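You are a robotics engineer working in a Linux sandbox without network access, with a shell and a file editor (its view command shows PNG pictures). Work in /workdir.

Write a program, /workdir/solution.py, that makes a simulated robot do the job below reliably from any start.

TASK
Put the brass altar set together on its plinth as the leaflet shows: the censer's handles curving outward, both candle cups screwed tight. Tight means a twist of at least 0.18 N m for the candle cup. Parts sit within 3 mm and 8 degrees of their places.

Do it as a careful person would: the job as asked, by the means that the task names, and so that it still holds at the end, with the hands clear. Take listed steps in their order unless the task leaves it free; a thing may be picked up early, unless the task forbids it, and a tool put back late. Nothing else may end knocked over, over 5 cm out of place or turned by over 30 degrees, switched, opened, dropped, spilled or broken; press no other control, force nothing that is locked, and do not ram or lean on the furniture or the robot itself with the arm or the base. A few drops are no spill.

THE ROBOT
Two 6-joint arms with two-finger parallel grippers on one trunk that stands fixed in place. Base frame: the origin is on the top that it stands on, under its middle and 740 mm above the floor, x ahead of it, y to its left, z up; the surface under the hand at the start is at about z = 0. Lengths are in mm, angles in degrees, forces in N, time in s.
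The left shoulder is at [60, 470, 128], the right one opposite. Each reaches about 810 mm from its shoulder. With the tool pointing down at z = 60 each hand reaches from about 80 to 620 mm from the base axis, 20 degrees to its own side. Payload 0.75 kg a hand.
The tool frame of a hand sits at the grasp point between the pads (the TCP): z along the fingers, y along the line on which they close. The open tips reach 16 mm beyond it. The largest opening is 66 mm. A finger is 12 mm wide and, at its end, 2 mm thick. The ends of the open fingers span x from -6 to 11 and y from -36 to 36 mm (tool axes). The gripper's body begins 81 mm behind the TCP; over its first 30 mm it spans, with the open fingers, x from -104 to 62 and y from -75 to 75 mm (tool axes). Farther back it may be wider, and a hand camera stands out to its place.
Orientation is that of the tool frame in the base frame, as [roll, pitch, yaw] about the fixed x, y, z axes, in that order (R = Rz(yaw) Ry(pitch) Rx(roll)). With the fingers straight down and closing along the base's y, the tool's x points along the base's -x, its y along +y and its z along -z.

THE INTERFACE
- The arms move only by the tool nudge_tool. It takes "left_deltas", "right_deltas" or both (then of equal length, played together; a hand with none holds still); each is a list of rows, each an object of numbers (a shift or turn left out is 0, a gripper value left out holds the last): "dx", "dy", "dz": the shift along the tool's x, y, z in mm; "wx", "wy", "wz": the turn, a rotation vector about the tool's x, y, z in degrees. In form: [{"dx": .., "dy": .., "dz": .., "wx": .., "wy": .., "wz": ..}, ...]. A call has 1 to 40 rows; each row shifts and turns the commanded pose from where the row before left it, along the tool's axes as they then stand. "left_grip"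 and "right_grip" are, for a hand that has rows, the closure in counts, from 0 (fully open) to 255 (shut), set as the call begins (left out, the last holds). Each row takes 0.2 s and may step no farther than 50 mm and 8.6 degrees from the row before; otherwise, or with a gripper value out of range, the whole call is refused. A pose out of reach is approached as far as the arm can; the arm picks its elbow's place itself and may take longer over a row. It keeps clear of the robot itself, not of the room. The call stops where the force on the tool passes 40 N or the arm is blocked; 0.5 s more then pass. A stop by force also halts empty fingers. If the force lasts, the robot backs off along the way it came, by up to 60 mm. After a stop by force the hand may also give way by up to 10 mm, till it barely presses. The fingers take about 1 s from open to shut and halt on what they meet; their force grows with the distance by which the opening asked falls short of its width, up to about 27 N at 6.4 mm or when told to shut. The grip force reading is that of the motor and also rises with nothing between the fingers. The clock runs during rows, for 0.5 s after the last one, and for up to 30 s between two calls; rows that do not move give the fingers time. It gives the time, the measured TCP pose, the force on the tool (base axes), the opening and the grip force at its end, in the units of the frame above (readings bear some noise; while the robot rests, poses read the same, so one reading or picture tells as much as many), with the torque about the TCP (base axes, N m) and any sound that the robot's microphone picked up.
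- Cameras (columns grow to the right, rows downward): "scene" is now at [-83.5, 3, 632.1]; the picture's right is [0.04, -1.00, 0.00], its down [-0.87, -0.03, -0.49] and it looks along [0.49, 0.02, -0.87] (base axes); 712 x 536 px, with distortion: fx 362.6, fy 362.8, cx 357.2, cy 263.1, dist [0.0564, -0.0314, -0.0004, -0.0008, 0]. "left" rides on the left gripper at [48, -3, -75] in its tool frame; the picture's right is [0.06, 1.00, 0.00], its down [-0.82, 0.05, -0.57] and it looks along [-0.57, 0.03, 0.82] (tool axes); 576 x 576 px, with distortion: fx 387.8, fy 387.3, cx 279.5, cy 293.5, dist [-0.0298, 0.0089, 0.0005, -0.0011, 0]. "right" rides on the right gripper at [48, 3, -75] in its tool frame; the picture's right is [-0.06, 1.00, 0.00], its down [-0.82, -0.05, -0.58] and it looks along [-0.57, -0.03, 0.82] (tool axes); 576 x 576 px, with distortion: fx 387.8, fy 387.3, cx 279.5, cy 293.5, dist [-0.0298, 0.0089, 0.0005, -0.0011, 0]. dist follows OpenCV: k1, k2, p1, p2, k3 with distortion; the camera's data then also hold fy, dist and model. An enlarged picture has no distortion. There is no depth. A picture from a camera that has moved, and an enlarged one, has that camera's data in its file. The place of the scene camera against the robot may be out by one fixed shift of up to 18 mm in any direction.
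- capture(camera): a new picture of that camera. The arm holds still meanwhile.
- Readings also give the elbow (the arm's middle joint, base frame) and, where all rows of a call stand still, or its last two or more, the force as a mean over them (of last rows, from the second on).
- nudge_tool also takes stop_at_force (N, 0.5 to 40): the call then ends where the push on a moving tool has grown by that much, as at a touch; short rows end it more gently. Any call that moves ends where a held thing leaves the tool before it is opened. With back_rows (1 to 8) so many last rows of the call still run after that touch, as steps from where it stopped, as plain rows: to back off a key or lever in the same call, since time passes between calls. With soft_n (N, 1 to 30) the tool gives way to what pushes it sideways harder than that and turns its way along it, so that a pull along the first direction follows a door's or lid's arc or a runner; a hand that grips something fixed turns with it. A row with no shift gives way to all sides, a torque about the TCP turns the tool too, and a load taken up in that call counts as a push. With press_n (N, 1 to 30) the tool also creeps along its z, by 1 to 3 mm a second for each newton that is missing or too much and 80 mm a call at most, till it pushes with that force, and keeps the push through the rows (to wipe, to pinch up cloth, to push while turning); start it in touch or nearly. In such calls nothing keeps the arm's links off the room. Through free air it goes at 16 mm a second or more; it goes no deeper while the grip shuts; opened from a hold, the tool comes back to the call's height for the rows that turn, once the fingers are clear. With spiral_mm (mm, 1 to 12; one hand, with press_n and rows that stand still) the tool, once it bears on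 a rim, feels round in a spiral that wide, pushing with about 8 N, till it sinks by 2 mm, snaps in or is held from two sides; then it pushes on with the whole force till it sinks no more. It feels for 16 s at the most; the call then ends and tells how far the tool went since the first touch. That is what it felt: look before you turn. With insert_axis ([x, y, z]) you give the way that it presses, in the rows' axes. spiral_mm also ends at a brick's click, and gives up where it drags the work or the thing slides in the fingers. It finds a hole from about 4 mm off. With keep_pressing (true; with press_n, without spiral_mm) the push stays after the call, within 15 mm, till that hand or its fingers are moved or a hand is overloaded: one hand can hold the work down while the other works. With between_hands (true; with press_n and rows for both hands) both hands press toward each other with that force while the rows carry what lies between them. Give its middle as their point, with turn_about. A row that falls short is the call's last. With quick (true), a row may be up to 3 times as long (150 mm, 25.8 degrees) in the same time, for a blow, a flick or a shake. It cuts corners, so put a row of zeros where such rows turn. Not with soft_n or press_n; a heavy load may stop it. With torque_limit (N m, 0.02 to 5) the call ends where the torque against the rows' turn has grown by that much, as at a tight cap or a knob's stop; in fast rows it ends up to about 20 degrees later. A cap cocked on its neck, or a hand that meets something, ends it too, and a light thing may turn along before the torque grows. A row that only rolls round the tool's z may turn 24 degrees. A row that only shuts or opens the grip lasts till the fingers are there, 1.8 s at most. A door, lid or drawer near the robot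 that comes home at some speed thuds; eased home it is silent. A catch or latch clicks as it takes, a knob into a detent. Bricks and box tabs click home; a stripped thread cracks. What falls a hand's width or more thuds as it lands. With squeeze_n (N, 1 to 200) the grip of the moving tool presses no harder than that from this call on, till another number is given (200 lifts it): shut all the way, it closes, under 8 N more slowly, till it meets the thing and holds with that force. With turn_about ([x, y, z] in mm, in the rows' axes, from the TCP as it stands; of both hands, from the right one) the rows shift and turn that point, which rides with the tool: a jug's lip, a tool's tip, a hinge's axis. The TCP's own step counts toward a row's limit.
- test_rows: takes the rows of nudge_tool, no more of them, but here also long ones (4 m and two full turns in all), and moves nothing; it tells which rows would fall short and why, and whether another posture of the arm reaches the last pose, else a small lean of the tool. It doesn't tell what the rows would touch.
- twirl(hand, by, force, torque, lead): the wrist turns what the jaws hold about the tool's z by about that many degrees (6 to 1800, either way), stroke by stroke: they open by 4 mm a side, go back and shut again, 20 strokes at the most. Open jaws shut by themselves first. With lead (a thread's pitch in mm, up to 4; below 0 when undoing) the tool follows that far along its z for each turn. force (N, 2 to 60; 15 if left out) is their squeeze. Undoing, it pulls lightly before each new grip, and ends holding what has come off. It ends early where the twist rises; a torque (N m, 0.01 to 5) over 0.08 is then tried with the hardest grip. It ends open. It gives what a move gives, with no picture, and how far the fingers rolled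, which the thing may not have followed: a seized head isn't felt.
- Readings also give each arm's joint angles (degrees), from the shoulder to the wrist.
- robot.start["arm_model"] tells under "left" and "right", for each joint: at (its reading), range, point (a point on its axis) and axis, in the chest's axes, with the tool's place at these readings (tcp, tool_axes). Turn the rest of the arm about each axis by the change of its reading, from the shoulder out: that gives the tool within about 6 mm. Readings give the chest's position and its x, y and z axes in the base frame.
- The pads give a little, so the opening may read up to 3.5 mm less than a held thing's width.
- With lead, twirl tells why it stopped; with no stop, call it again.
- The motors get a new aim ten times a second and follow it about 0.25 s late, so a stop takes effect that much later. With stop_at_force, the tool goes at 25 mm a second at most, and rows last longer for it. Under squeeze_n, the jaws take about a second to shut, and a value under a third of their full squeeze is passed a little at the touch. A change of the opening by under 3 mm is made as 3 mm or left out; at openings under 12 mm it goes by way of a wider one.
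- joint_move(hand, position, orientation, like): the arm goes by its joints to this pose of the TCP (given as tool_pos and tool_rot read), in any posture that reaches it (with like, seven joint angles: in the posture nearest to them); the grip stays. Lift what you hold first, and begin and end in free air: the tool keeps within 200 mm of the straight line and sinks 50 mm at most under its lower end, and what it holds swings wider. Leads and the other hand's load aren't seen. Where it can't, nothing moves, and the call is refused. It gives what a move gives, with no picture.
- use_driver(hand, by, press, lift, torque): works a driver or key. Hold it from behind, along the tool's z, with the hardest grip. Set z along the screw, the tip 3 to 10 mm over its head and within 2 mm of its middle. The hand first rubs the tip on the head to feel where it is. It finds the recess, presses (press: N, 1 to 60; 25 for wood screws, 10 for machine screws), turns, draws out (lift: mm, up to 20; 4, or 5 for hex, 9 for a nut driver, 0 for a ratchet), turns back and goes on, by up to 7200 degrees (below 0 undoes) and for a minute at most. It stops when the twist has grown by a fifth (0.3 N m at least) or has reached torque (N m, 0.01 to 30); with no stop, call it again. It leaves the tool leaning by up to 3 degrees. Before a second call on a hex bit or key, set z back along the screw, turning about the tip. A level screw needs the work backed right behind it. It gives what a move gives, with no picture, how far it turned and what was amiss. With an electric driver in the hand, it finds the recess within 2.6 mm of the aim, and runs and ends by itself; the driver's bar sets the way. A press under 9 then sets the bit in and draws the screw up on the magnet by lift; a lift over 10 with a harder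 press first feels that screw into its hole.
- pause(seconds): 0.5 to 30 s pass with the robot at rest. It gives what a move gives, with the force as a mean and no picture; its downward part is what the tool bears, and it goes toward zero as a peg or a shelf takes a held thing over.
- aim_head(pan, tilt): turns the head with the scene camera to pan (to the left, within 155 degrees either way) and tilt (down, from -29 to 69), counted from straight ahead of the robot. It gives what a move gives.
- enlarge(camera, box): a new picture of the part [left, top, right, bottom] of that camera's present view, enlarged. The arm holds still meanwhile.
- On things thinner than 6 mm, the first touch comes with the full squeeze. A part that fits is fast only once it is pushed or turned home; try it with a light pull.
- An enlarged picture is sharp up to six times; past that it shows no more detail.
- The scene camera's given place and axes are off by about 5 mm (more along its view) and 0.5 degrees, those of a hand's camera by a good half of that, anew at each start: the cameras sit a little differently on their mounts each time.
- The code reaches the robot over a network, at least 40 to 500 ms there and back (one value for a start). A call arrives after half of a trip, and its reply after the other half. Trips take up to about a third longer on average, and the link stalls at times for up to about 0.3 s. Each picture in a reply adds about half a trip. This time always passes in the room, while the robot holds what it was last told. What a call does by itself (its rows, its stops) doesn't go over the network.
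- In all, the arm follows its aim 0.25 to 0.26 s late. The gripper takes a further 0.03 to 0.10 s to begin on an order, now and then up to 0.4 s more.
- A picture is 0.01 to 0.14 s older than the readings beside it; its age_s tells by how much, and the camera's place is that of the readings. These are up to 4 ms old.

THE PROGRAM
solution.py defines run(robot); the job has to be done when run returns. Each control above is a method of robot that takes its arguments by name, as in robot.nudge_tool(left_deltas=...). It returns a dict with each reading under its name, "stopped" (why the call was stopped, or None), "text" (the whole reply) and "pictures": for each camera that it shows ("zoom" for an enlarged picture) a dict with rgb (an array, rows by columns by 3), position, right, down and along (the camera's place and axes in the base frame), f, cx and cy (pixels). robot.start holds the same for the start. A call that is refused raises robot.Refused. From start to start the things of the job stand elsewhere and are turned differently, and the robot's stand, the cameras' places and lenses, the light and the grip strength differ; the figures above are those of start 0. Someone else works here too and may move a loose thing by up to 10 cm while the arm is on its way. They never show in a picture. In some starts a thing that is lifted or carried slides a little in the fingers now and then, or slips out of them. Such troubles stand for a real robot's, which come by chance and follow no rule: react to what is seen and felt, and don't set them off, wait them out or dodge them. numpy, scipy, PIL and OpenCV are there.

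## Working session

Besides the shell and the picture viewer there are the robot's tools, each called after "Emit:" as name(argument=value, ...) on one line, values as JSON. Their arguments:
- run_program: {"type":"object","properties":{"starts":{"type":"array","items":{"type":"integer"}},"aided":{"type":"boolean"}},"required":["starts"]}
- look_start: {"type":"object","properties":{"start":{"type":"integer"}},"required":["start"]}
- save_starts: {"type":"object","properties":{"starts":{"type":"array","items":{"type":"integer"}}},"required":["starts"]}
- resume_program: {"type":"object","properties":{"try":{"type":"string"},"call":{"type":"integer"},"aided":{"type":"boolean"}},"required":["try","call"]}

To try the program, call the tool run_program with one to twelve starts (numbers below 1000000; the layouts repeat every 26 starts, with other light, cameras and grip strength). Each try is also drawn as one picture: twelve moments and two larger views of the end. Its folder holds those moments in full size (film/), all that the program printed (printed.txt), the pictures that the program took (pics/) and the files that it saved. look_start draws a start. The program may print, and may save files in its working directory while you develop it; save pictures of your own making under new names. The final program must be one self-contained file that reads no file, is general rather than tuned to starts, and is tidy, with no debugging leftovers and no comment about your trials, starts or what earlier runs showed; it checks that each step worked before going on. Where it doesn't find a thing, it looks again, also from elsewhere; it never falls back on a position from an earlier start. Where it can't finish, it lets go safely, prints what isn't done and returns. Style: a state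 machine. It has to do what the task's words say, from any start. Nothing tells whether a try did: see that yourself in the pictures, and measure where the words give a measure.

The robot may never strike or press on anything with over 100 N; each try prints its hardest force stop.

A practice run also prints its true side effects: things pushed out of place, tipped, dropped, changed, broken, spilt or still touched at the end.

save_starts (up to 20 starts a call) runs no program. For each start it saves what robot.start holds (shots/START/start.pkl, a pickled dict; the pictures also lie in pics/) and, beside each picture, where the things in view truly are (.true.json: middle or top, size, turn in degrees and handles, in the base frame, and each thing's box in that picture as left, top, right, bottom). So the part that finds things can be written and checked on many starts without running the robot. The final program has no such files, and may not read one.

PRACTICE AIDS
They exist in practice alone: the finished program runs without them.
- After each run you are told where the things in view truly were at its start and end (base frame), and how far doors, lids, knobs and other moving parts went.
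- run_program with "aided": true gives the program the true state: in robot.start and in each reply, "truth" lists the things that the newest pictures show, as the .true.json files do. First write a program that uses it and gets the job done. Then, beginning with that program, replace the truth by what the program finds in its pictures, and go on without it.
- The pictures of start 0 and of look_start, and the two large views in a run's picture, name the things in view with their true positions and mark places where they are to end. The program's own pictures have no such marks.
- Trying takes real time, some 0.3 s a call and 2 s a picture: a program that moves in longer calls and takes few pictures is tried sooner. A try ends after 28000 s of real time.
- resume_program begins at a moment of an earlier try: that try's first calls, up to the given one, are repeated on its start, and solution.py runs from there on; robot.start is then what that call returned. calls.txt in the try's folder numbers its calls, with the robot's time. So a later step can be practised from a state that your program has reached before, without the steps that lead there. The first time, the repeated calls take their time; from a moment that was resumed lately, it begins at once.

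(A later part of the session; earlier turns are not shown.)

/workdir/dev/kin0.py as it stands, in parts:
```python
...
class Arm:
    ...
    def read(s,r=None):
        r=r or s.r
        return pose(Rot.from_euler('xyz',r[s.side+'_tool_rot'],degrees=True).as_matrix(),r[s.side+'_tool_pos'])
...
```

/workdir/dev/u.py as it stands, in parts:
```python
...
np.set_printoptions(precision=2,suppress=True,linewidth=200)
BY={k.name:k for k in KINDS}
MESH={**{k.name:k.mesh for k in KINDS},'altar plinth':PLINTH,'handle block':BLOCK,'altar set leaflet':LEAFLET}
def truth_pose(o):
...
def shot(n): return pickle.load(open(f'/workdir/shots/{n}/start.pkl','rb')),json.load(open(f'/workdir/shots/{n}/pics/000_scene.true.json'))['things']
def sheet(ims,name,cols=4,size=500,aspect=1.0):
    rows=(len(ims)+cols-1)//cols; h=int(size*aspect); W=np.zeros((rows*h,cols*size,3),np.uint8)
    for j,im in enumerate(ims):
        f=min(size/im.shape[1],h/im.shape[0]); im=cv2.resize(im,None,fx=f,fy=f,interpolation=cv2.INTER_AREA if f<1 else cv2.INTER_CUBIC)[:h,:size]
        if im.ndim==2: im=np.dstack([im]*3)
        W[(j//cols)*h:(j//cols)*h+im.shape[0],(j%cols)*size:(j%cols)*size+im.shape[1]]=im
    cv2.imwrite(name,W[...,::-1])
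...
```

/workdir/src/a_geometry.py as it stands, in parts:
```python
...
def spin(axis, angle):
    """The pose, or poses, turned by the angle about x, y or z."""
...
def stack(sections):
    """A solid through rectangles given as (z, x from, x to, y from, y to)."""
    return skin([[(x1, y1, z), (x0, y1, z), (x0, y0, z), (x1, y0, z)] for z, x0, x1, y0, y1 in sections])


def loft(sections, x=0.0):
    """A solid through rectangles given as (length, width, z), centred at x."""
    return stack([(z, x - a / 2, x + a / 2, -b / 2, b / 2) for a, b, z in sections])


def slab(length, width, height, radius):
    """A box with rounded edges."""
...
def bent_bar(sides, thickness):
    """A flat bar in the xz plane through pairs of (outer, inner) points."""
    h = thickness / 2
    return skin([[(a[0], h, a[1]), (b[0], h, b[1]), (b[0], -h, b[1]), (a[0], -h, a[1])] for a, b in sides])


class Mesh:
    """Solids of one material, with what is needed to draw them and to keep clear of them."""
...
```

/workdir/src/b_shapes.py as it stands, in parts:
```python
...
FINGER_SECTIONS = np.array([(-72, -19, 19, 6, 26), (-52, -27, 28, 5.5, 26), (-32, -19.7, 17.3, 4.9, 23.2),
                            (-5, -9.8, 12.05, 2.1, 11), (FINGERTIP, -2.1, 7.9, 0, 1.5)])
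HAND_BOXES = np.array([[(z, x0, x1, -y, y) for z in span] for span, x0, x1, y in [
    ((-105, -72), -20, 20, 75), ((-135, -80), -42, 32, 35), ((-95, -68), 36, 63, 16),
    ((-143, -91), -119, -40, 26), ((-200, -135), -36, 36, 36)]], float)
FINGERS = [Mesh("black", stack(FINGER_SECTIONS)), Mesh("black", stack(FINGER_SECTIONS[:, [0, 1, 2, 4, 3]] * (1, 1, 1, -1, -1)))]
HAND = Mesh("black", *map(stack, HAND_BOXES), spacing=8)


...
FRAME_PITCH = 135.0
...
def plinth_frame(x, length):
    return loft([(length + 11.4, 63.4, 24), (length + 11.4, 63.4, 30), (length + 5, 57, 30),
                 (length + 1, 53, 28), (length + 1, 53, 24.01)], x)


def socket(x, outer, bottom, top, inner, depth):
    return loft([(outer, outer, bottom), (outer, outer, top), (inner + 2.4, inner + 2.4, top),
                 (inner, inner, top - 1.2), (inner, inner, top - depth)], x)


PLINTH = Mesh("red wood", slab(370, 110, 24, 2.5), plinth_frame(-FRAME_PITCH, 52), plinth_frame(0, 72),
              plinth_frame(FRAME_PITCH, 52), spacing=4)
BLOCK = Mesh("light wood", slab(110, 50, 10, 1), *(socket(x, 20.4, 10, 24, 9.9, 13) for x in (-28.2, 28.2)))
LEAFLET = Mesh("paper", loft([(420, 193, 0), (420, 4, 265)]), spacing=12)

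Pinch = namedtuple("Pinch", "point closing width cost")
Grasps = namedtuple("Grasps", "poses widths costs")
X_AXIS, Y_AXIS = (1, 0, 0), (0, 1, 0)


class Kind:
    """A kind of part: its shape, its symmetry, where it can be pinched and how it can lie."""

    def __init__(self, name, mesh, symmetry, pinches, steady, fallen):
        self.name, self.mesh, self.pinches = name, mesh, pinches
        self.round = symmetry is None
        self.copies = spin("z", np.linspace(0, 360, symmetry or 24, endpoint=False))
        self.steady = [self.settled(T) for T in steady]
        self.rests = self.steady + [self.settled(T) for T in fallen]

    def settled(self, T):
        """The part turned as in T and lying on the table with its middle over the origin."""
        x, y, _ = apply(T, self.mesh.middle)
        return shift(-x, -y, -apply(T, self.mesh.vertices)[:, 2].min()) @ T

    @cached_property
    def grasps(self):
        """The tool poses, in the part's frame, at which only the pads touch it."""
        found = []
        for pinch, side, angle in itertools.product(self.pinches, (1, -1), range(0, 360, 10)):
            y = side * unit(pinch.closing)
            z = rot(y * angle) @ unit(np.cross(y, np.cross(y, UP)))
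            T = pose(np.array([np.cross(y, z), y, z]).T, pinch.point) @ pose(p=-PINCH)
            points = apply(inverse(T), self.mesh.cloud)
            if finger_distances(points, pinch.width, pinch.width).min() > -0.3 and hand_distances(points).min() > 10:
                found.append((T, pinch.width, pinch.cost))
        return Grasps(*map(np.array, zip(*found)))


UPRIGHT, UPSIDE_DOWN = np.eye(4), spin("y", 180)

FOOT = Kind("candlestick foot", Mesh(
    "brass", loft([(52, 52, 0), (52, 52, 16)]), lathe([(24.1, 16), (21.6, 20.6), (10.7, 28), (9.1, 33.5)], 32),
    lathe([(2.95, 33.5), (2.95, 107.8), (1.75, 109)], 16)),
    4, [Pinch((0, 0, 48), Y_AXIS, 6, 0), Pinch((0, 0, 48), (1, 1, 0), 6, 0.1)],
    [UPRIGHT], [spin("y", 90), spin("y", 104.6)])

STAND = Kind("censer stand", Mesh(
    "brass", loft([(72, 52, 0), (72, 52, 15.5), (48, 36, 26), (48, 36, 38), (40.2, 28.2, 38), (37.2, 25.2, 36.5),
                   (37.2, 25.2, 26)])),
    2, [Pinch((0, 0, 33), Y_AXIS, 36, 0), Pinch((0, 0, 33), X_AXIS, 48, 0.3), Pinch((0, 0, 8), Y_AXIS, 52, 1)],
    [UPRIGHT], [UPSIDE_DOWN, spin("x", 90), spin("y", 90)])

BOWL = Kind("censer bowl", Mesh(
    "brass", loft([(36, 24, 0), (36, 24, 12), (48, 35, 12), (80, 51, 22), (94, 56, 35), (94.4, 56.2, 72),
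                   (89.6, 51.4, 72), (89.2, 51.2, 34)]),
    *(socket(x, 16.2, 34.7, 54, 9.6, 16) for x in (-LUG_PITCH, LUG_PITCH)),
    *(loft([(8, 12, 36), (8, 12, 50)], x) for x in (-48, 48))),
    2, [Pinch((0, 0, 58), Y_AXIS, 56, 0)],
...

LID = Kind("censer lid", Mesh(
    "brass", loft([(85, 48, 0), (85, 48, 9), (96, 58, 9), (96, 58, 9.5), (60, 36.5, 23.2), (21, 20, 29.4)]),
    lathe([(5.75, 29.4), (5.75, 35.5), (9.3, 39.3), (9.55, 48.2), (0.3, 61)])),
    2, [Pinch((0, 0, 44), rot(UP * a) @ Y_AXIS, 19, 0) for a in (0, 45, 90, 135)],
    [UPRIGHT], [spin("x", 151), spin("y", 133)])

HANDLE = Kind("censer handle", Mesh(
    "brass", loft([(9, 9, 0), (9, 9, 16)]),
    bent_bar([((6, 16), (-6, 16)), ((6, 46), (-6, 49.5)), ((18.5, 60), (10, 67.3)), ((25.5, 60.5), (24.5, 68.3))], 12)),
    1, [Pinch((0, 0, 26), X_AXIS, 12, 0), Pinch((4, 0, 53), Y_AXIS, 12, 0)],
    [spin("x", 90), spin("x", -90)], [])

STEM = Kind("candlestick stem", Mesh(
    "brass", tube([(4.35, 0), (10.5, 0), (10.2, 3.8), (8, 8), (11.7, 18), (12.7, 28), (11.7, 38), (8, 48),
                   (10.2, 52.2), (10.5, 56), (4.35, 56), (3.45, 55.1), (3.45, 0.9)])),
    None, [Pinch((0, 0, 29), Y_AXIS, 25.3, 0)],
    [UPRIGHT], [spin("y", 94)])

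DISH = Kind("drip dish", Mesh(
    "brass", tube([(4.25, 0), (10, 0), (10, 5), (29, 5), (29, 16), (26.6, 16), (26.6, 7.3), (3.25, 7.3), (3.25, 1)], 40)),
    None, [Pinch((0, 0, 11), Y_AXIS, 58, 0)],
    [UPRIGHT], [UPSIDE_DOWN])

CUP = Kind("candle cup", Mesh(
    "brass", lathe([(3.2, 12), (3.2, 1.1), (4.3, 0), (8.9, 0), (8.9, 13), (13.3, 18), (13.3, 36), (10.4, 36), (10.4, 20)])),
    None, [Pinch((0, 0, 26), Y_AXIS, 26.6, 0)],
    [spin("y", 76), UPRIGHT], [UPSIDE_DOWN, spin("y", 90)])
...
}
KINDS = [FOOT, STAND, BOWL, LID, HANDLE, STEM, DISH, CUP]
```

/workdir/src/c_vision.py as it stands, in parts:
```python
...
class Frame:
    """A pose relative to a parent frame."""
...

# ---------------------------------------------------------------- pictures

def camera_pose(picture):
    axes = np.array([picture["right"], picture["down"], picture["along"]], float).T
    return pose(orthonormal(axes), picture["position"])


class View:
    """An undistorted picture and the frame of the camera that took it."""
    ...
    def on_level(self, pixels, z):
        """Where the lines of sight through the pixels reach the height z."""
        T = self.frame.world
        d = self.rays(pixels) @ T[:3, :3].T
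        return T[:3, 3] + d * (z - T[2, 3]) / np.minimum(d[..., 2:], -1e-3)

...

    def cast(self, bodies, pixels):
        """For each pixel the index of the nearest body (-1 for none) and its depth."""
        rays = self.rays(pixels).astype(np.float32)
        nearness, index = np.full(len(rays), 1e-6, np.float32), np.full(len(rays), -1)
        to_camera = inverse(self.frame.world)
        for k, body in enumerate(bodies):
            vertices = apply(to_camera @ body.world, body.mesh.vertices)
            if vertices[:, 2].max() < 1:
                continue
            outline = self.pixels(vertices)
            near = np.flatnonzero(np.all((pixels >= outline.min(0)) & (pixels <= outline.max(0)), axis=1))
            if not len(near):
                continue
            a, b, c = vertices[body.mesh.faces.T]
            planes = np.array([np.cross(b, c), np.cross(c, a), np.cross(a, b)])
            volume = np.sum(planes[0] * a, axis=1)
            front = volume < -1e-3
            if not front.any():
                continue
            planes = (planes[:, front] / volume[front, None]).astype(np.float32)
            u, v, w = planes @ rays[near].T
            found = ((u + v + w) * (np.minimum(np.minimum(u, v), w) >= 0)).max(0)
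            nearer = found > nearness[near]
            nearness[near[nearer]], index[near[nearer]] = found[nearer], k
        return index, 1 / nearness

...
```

View /tmp/x.png

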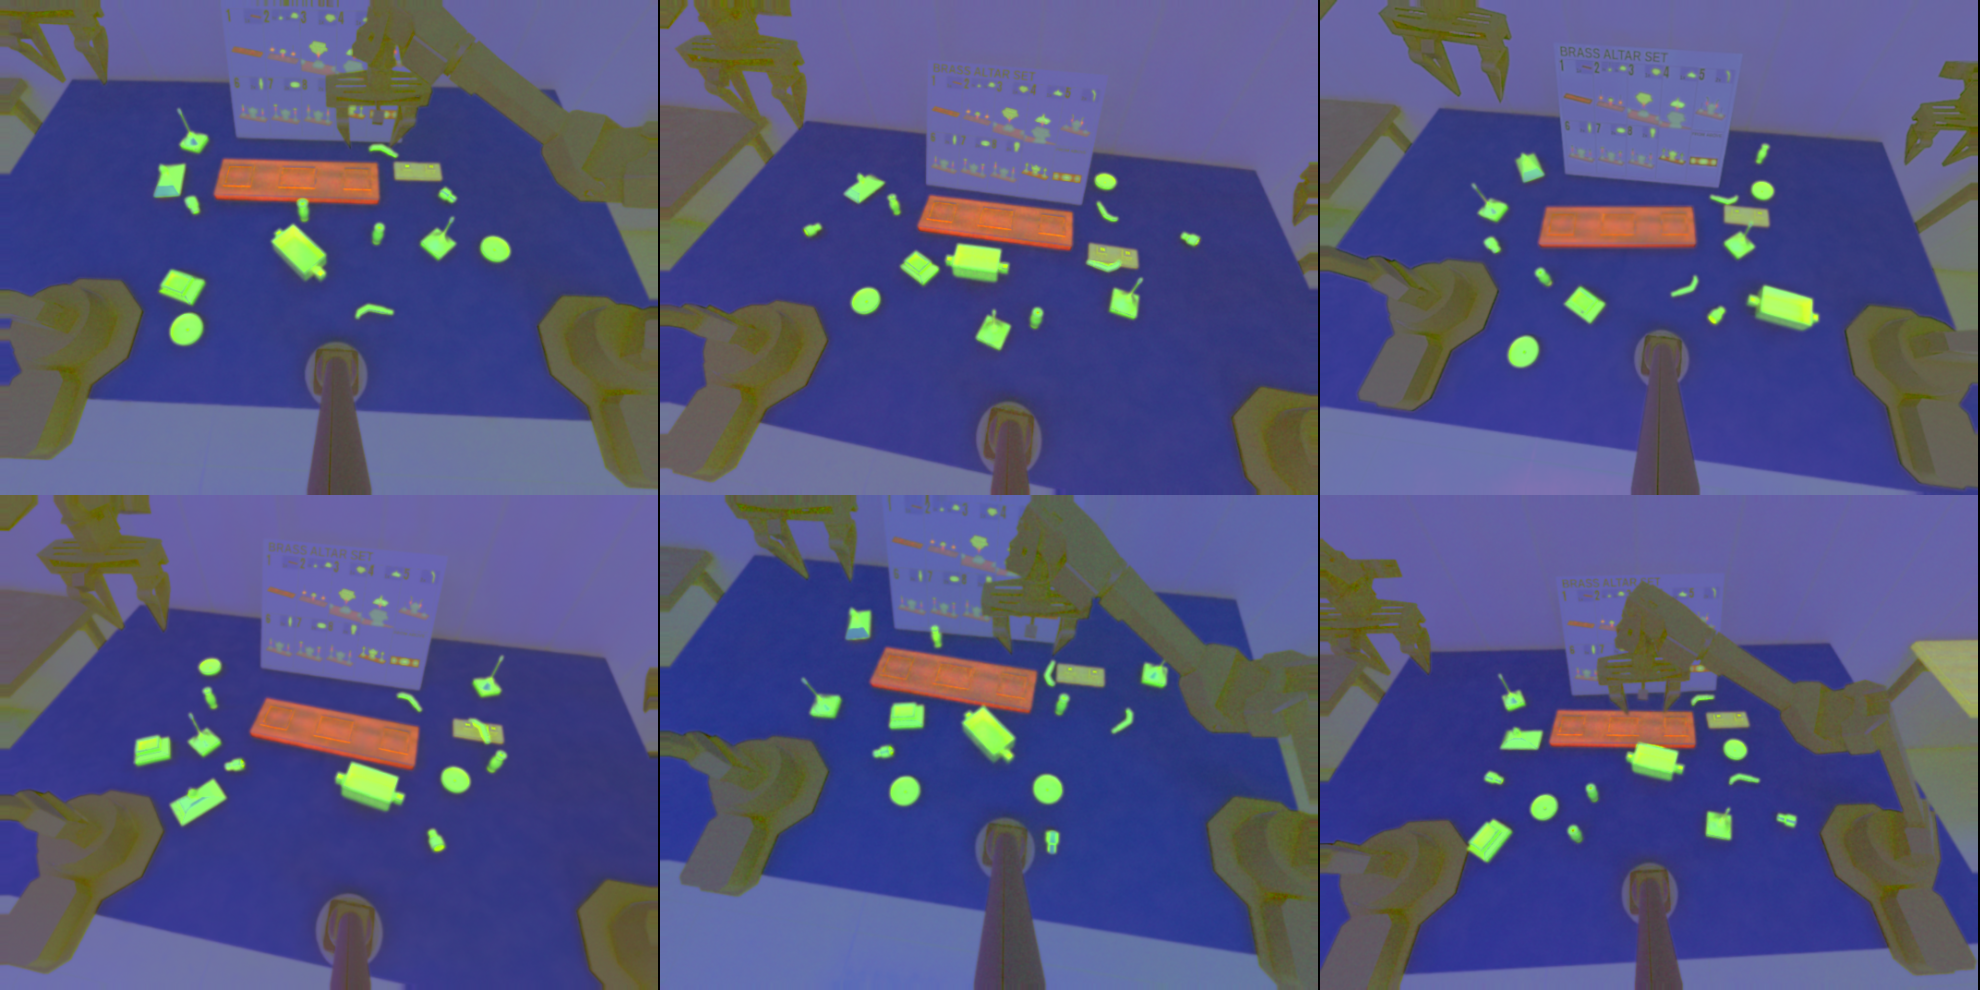

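```bash
cd /workdir; python - <<'E'
import pickle,numpy as np
for st in(2,3,12):
    o=pickle.load(open(f'/workdir/runs/007_start{st}/out.pkl','rb'))
    for s in('left','right'): v=np.array([x[5][s+'_opening'] for x in o]); print(st,s,v.mean().round(2),v.std().round(2),v.min(),v.max())
E
python - <<'E'
import re
p='/workdir/src/b_shapes.py'; s=open(p).read()
s=s.replace('''FINGERS = [Mesh("black", stack(FINGER_SECTIONS)), Mesh("black", stack(FINGER_SECTIONS[:, [0, 1, 2, 4, 3]] * (1, 1, 1, -1, -1)))]
HAND = Mesh("black", *map(stack, HAND_BOXES), spacing=8)
''','''BOTH_FINGERS = FINGER_SECTIONS, FINGER_SECTIONS[:, [0, 1, 2, 4, 3]] * (1, 1, 1, -1, -1)
FINGER_ROOTS = [Mesh("black", stack(sections[:3]), spacing=5) for sections in BOTH_FINGERS]
FINGER_ENDS = [Mesh("black", stack(sections[2:])) for sections in BOTH_FINGERS]
HAND = Mesh("black", *map(stack, HAND_BOXES), spacing=8)
''')
s=s.replace('''PLINTH = Mesh("red wood", slab(370, 110, 24, 2.5), plinth_frame(-FRAME_PITCH, 52), plinth_frame(0, 72),
              plinth_frame(FRAME_PITCH, 52), spacing=4)
BLOCK = Mesh("light wood", slab(110, 50, 10, 1), *(socket(x, 20.4, 10, 24, 9.9, 13) for x in (-28.2, 28.2)))
LEAFLET = Mesh("paper", loft([(420, 193, 0), (420, 4, 265)]), spacing=12)

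''','')
s=s.replace('''    """A kind of part: its shape, its symmetry, where it can be pinched and how it can lie."""

    def __init__(self, name, mesh, symmetry, pinches, steady, fallen):
        self.name, self.mesh, self.pinches = name, mesh, pinches
''','''    """A kind of thing: its shape, its symmetry, where it can be pinched and how it can lie."""

    def __init__(self, name, count, mesh, symmetry, pinches=(), steady=(UPRIGHT,), fallen=()):
        self.name, self.count, self.mesh, self.pinches = name, count, mesh, pinches
''')
s=s.replace('''UPRIGHT, UPSIDE_DOWN = np.eye(4), spin("y", 180)

''','''PLINTH = Kind("plinth", 1, Mesh(
    "red wood", slab(370, 110, 24, 2.5), plinth_frame(-FRAME_PITCH, 52), plinth_frame(0, 72),
    plinth_frame(FRAME_PITCH, 52), spacing=4), 2)

BLOCK = Kind("handle block", 1, Mesh(
    "light wood", slab(110, 50, 10, 1), *(socket(x, 20.4, 10, 24, 9.9, 13) for x in (-28.2, 28.2))), 2)

LEAFLET = Kind("leaflet", 1, Mesh("paper", loft([(420, 193, 0), (420, 4, 265)]), spacing=12), 2)

''')
s=s.replace('X_AXIS, Y_AXIS = (1, 0, 0), (0, 1, 0)\n','X_AXIS, Y_AXIS = (1, 0, 0), (0, 1, 0)\nUPRIGHT, UPSIDE_DOWN = np.eye(4), spin("y", 180)\n')
for n,c in(("candlestick foot",2),("censer stand",1),("censer bowl",1),("censer lid",1),("censer handle",2),("candlestick stem",2),("drip dish",2),("candle cup",2)):
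    s=s.replace(f'Kind("{n}", Mesh(',f'Kind("{n}", {c}, Mesh(')
s=s.replace('KINDS = [FOOT, STAND, BOWL, LID, HANDLE, STEM, DISH, CUP]','PARTS = [FOOT, STAND, BOWL, LID, HANDLE, STEM, DISH, CUP]')
s=s.replace('''        """The part turned as in T and lying on the table with its middle over the origin."""''','''        """The thing turned as in T and lying on the table with its middle over the origin."""''')
s=s.replace("bent_bar([((6, 16), (-6, 16)), ((6, 46), (-6, 49.5)), ((18.5, 60), (10, 67.3)), ((25.5, 60.5), (24.5, 68.3))], 12)","bent_bar([((5.5, 16), (-5.5, 16)), ((5.8, 46), (-5.4, 49.2)), ((19, 60), (10.4, 66.9)), ((25.8, 60.4), (24.6, 68))], 12)")
s=s.replace("Pinch((0, 0, 26), X_AXIS, 12, 0)","Pinch((0, 0, 26), X_AXIS, 11.5, 0)")
open(p,'w').write(s)

p='/workdir/src/c_vision.py'; s=open(p).read()
s=s.replace('''    def cast(self, bodies, pixels):''','''    @cached_property
    def tones(self):
        """For each material a map from -1 to 1 of how much a pixel looks like it."""
        logs = np.log(np.maximum(self.rgb, 0) + 12)
        red, yellow = logs[..., 0] - logs[..., 1], logs[..., 1] - logs[..., 2]
        columns, rows = np.mgrid[4:self.size[0]:8, 4:self.size[1]:8].reshape(2, -1)
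        table = on_table(self.on_level(np.c_[columns, rows], 0)) & (red + yellow < -0.2)[rows, columns]
        if table.sum() > 100:
            red = red - np.median(red[rows, columns][table]) - 0.21
            yellow = yellow - np.median(yellow[rows, columns][table]) - 0.17
        brass = (yellow - 0.6 * red - 0.27) / 0.12
        glare = (self.rgb[..., :2].min(2) - 225) / 30
        maps = {"brass": np.maximum(brass, np.minimum(glare, 0.4)),
                "red wood": np.minimum(red - 0.17, red - yellow - 0.12) / 0.1,
                "light wood": np.minimum(np.minimum(red - 0.08, yellow - 0.12), 0.15 - np.abs(yellow - red - 0.03)) / 0.06,
                "paper": np.minimum((red + yellow + 0.19) / 0.1, logs.mean(2) * 3 - 12.5)}
        return {material: np.clip(tone, -1, 1) for material, tone in maps.items()}

    def cast(self, bodies, pixels):''')
s=s.replace('''def camera_pose(picture):''','''def on_table(points, border=0):
    """Which points lie over the part of the table on which things can be."""
    return np.all((points[..., :2] > TABLE[0] + border) & (points[..., :2] < TABLE[1] - border), axis=-1)


def camera_pose(picture):''')
s=s.replace('''# ---------------------------------------------------------------- pictures
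''','''# ---------------------------------------------------------------- pictures

TABLE = np.array([(-130, -680), (730, 680)])

''')
open(p,'w').write(s)
p='/workdir/dev/u.py'; s=open(p).read()
s=s.replace("BY={k.name:k for k in KINDS}\nMESH={**{k.name:k.mesh for k in KINDS},'altar plinth':PLINTH,'handle block':BLOCK,'altar set leaflet':LEAFLET}","BY={**{k.name:k for k in PARTS},'altar plinth':PLINTH,'handle block':BLOCK,'altar set leaflet':LEAFLET}\nMESH={n:k.mesh for n,k in BY.items()}")
open(p,'w').write(s)
E
cat > dev/t15.py <<'E'
from u import *
from PIL import Image
ims=[]
def show(p):
    v=View(p,Frame(camera_pose(p))); t=v.tones
    im=np.dstack([np.maximum(t['red wood'],t['light wood']),np.maximum(t['brass'],t['light wood']*.6),t['paper']*.5]); ims.append(((im+1)*127).astype(np.uint8))
for n in(4,7,18,19): show(shot(n)[0]['pictures']['scene'])
for n,c in((7,'left'),(18,'left'),(0,'right'),(13,'right')): show(shot(n)[0]['pictures'][c])
o5,_=pickle.load(open('/workdir/runs/005_start2/out.pkl','rb'))
for i in(3,7,13,21): show(o5[i][3])
sheet(ims,'/tmp/x.png',4,500,.85)
E
cd dev; python t15.py
```

```text
2 left 66.1 0.0 66.1 66.1
2 right 66.1 0.0 66.1 66.1
3 left 66.0 0.0 66.0 66.0
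3 right 66.0 0.0 66.0 66.0
12 left 66.0 0.0 66.0 66.0
12 right 66.0 0.0 66.0 66.0
```

View /tmp/x.png

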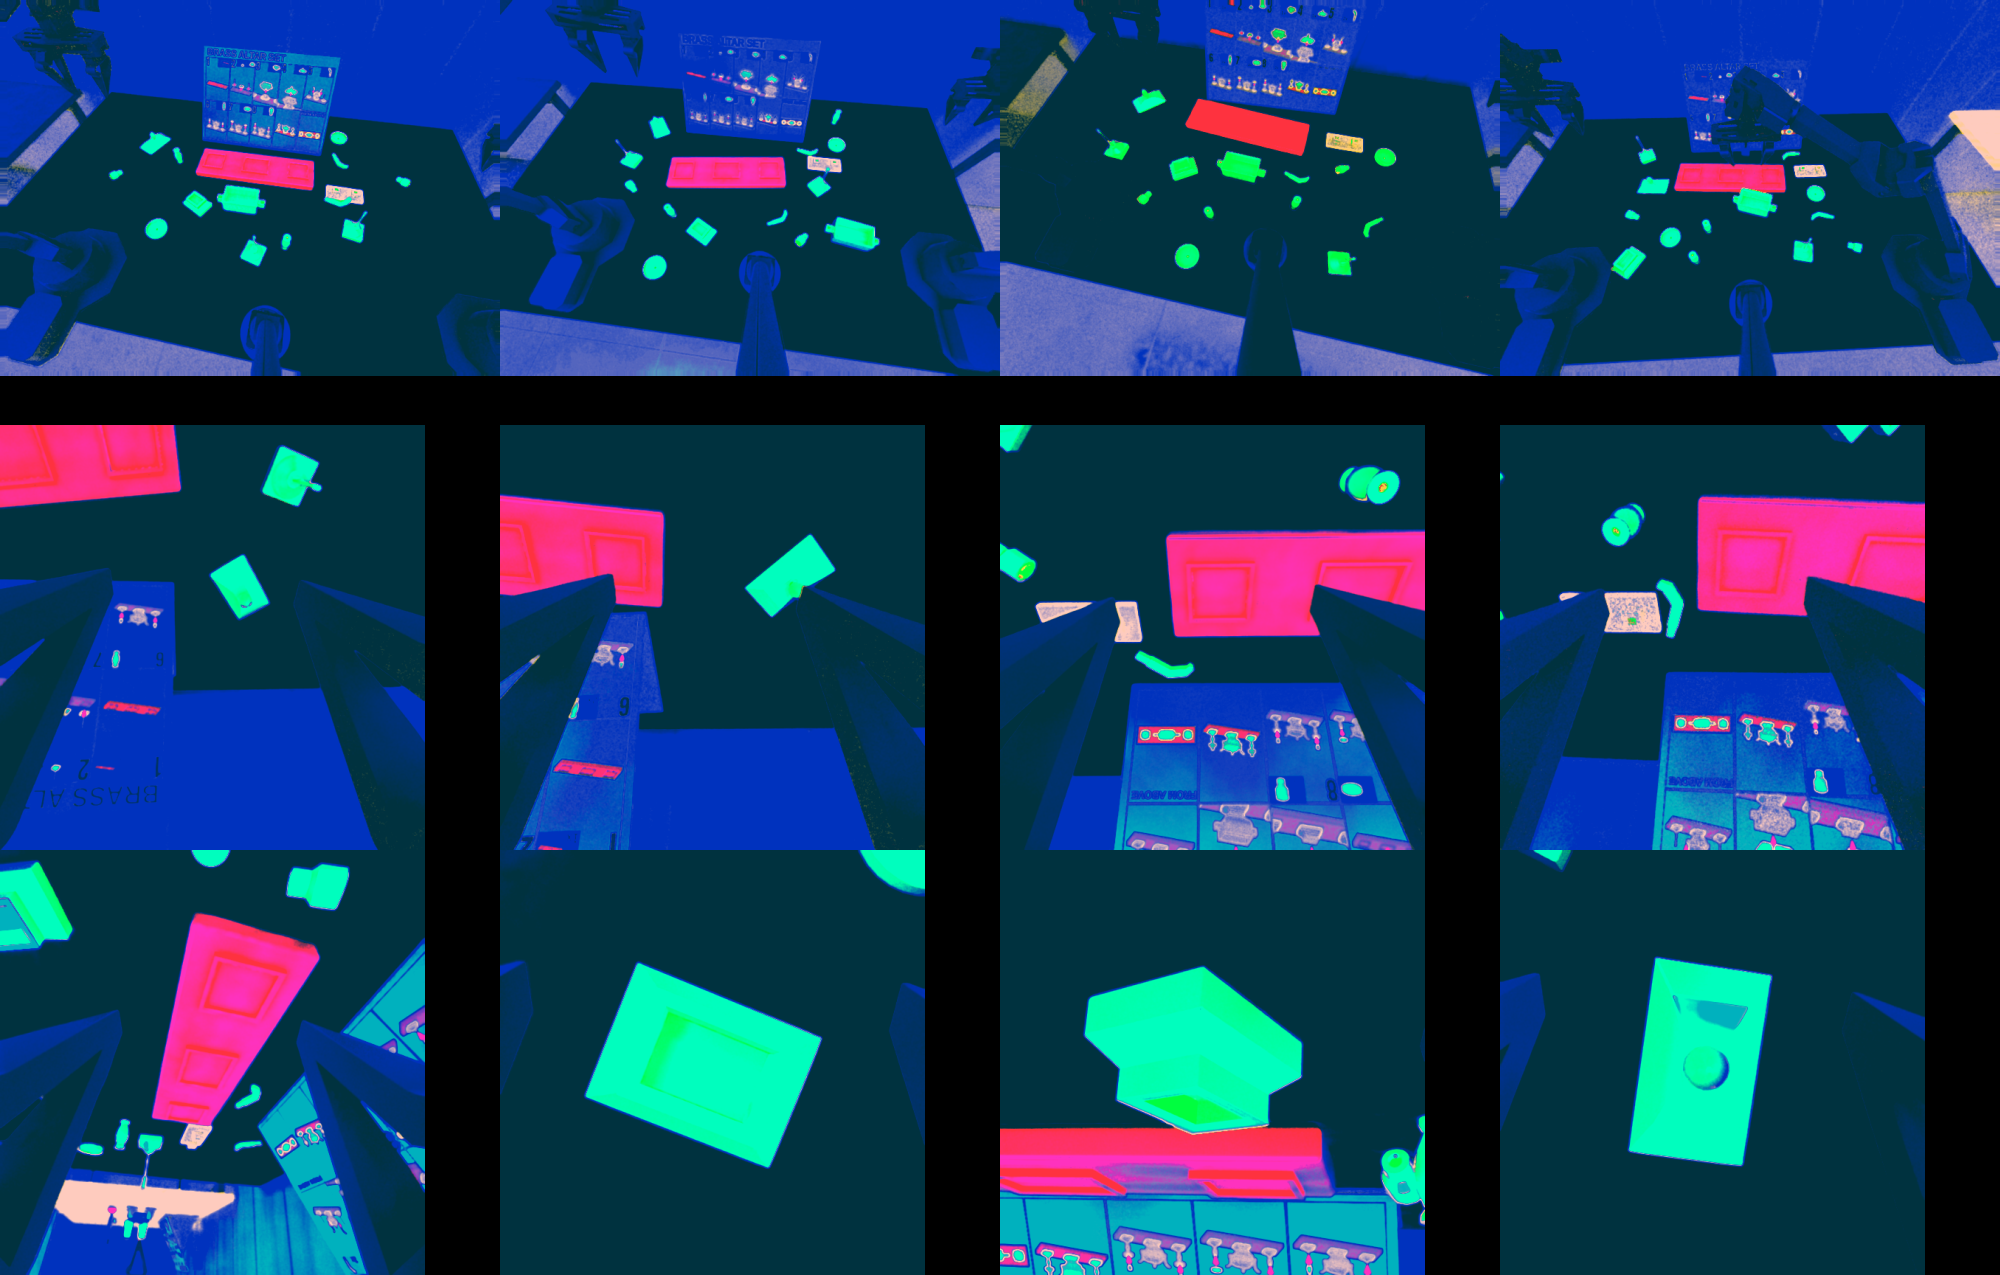

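```bash
cd /workdir; ls; ls src dev old; wc -l src/*.py
```

```text
dev
old
pics
runs
shots
solution.py
src
start0
dev:
__pycache__
arm1.py
ba.py
ba1.pkl
ba2.pkl
ba3.pkl
fing.pkl
hello.py
kin0.py
shapes0.py
t1.py
t10.py
t11.py
t12.py
t13.py
t14.py
t15.py
t2.py
t3.py
t4.py
t5.py
t6.py
t7.py
t8.py
t9.py
u.py

old:
a_geometry.py
c_vision.py

src:
__pycache__
a_geometry.py
b_shapes.py
c_vision.py
  193 src/a_geometry.py
  167 src/b_shapes.py
  332 src/c_vision.py
  692 total
```

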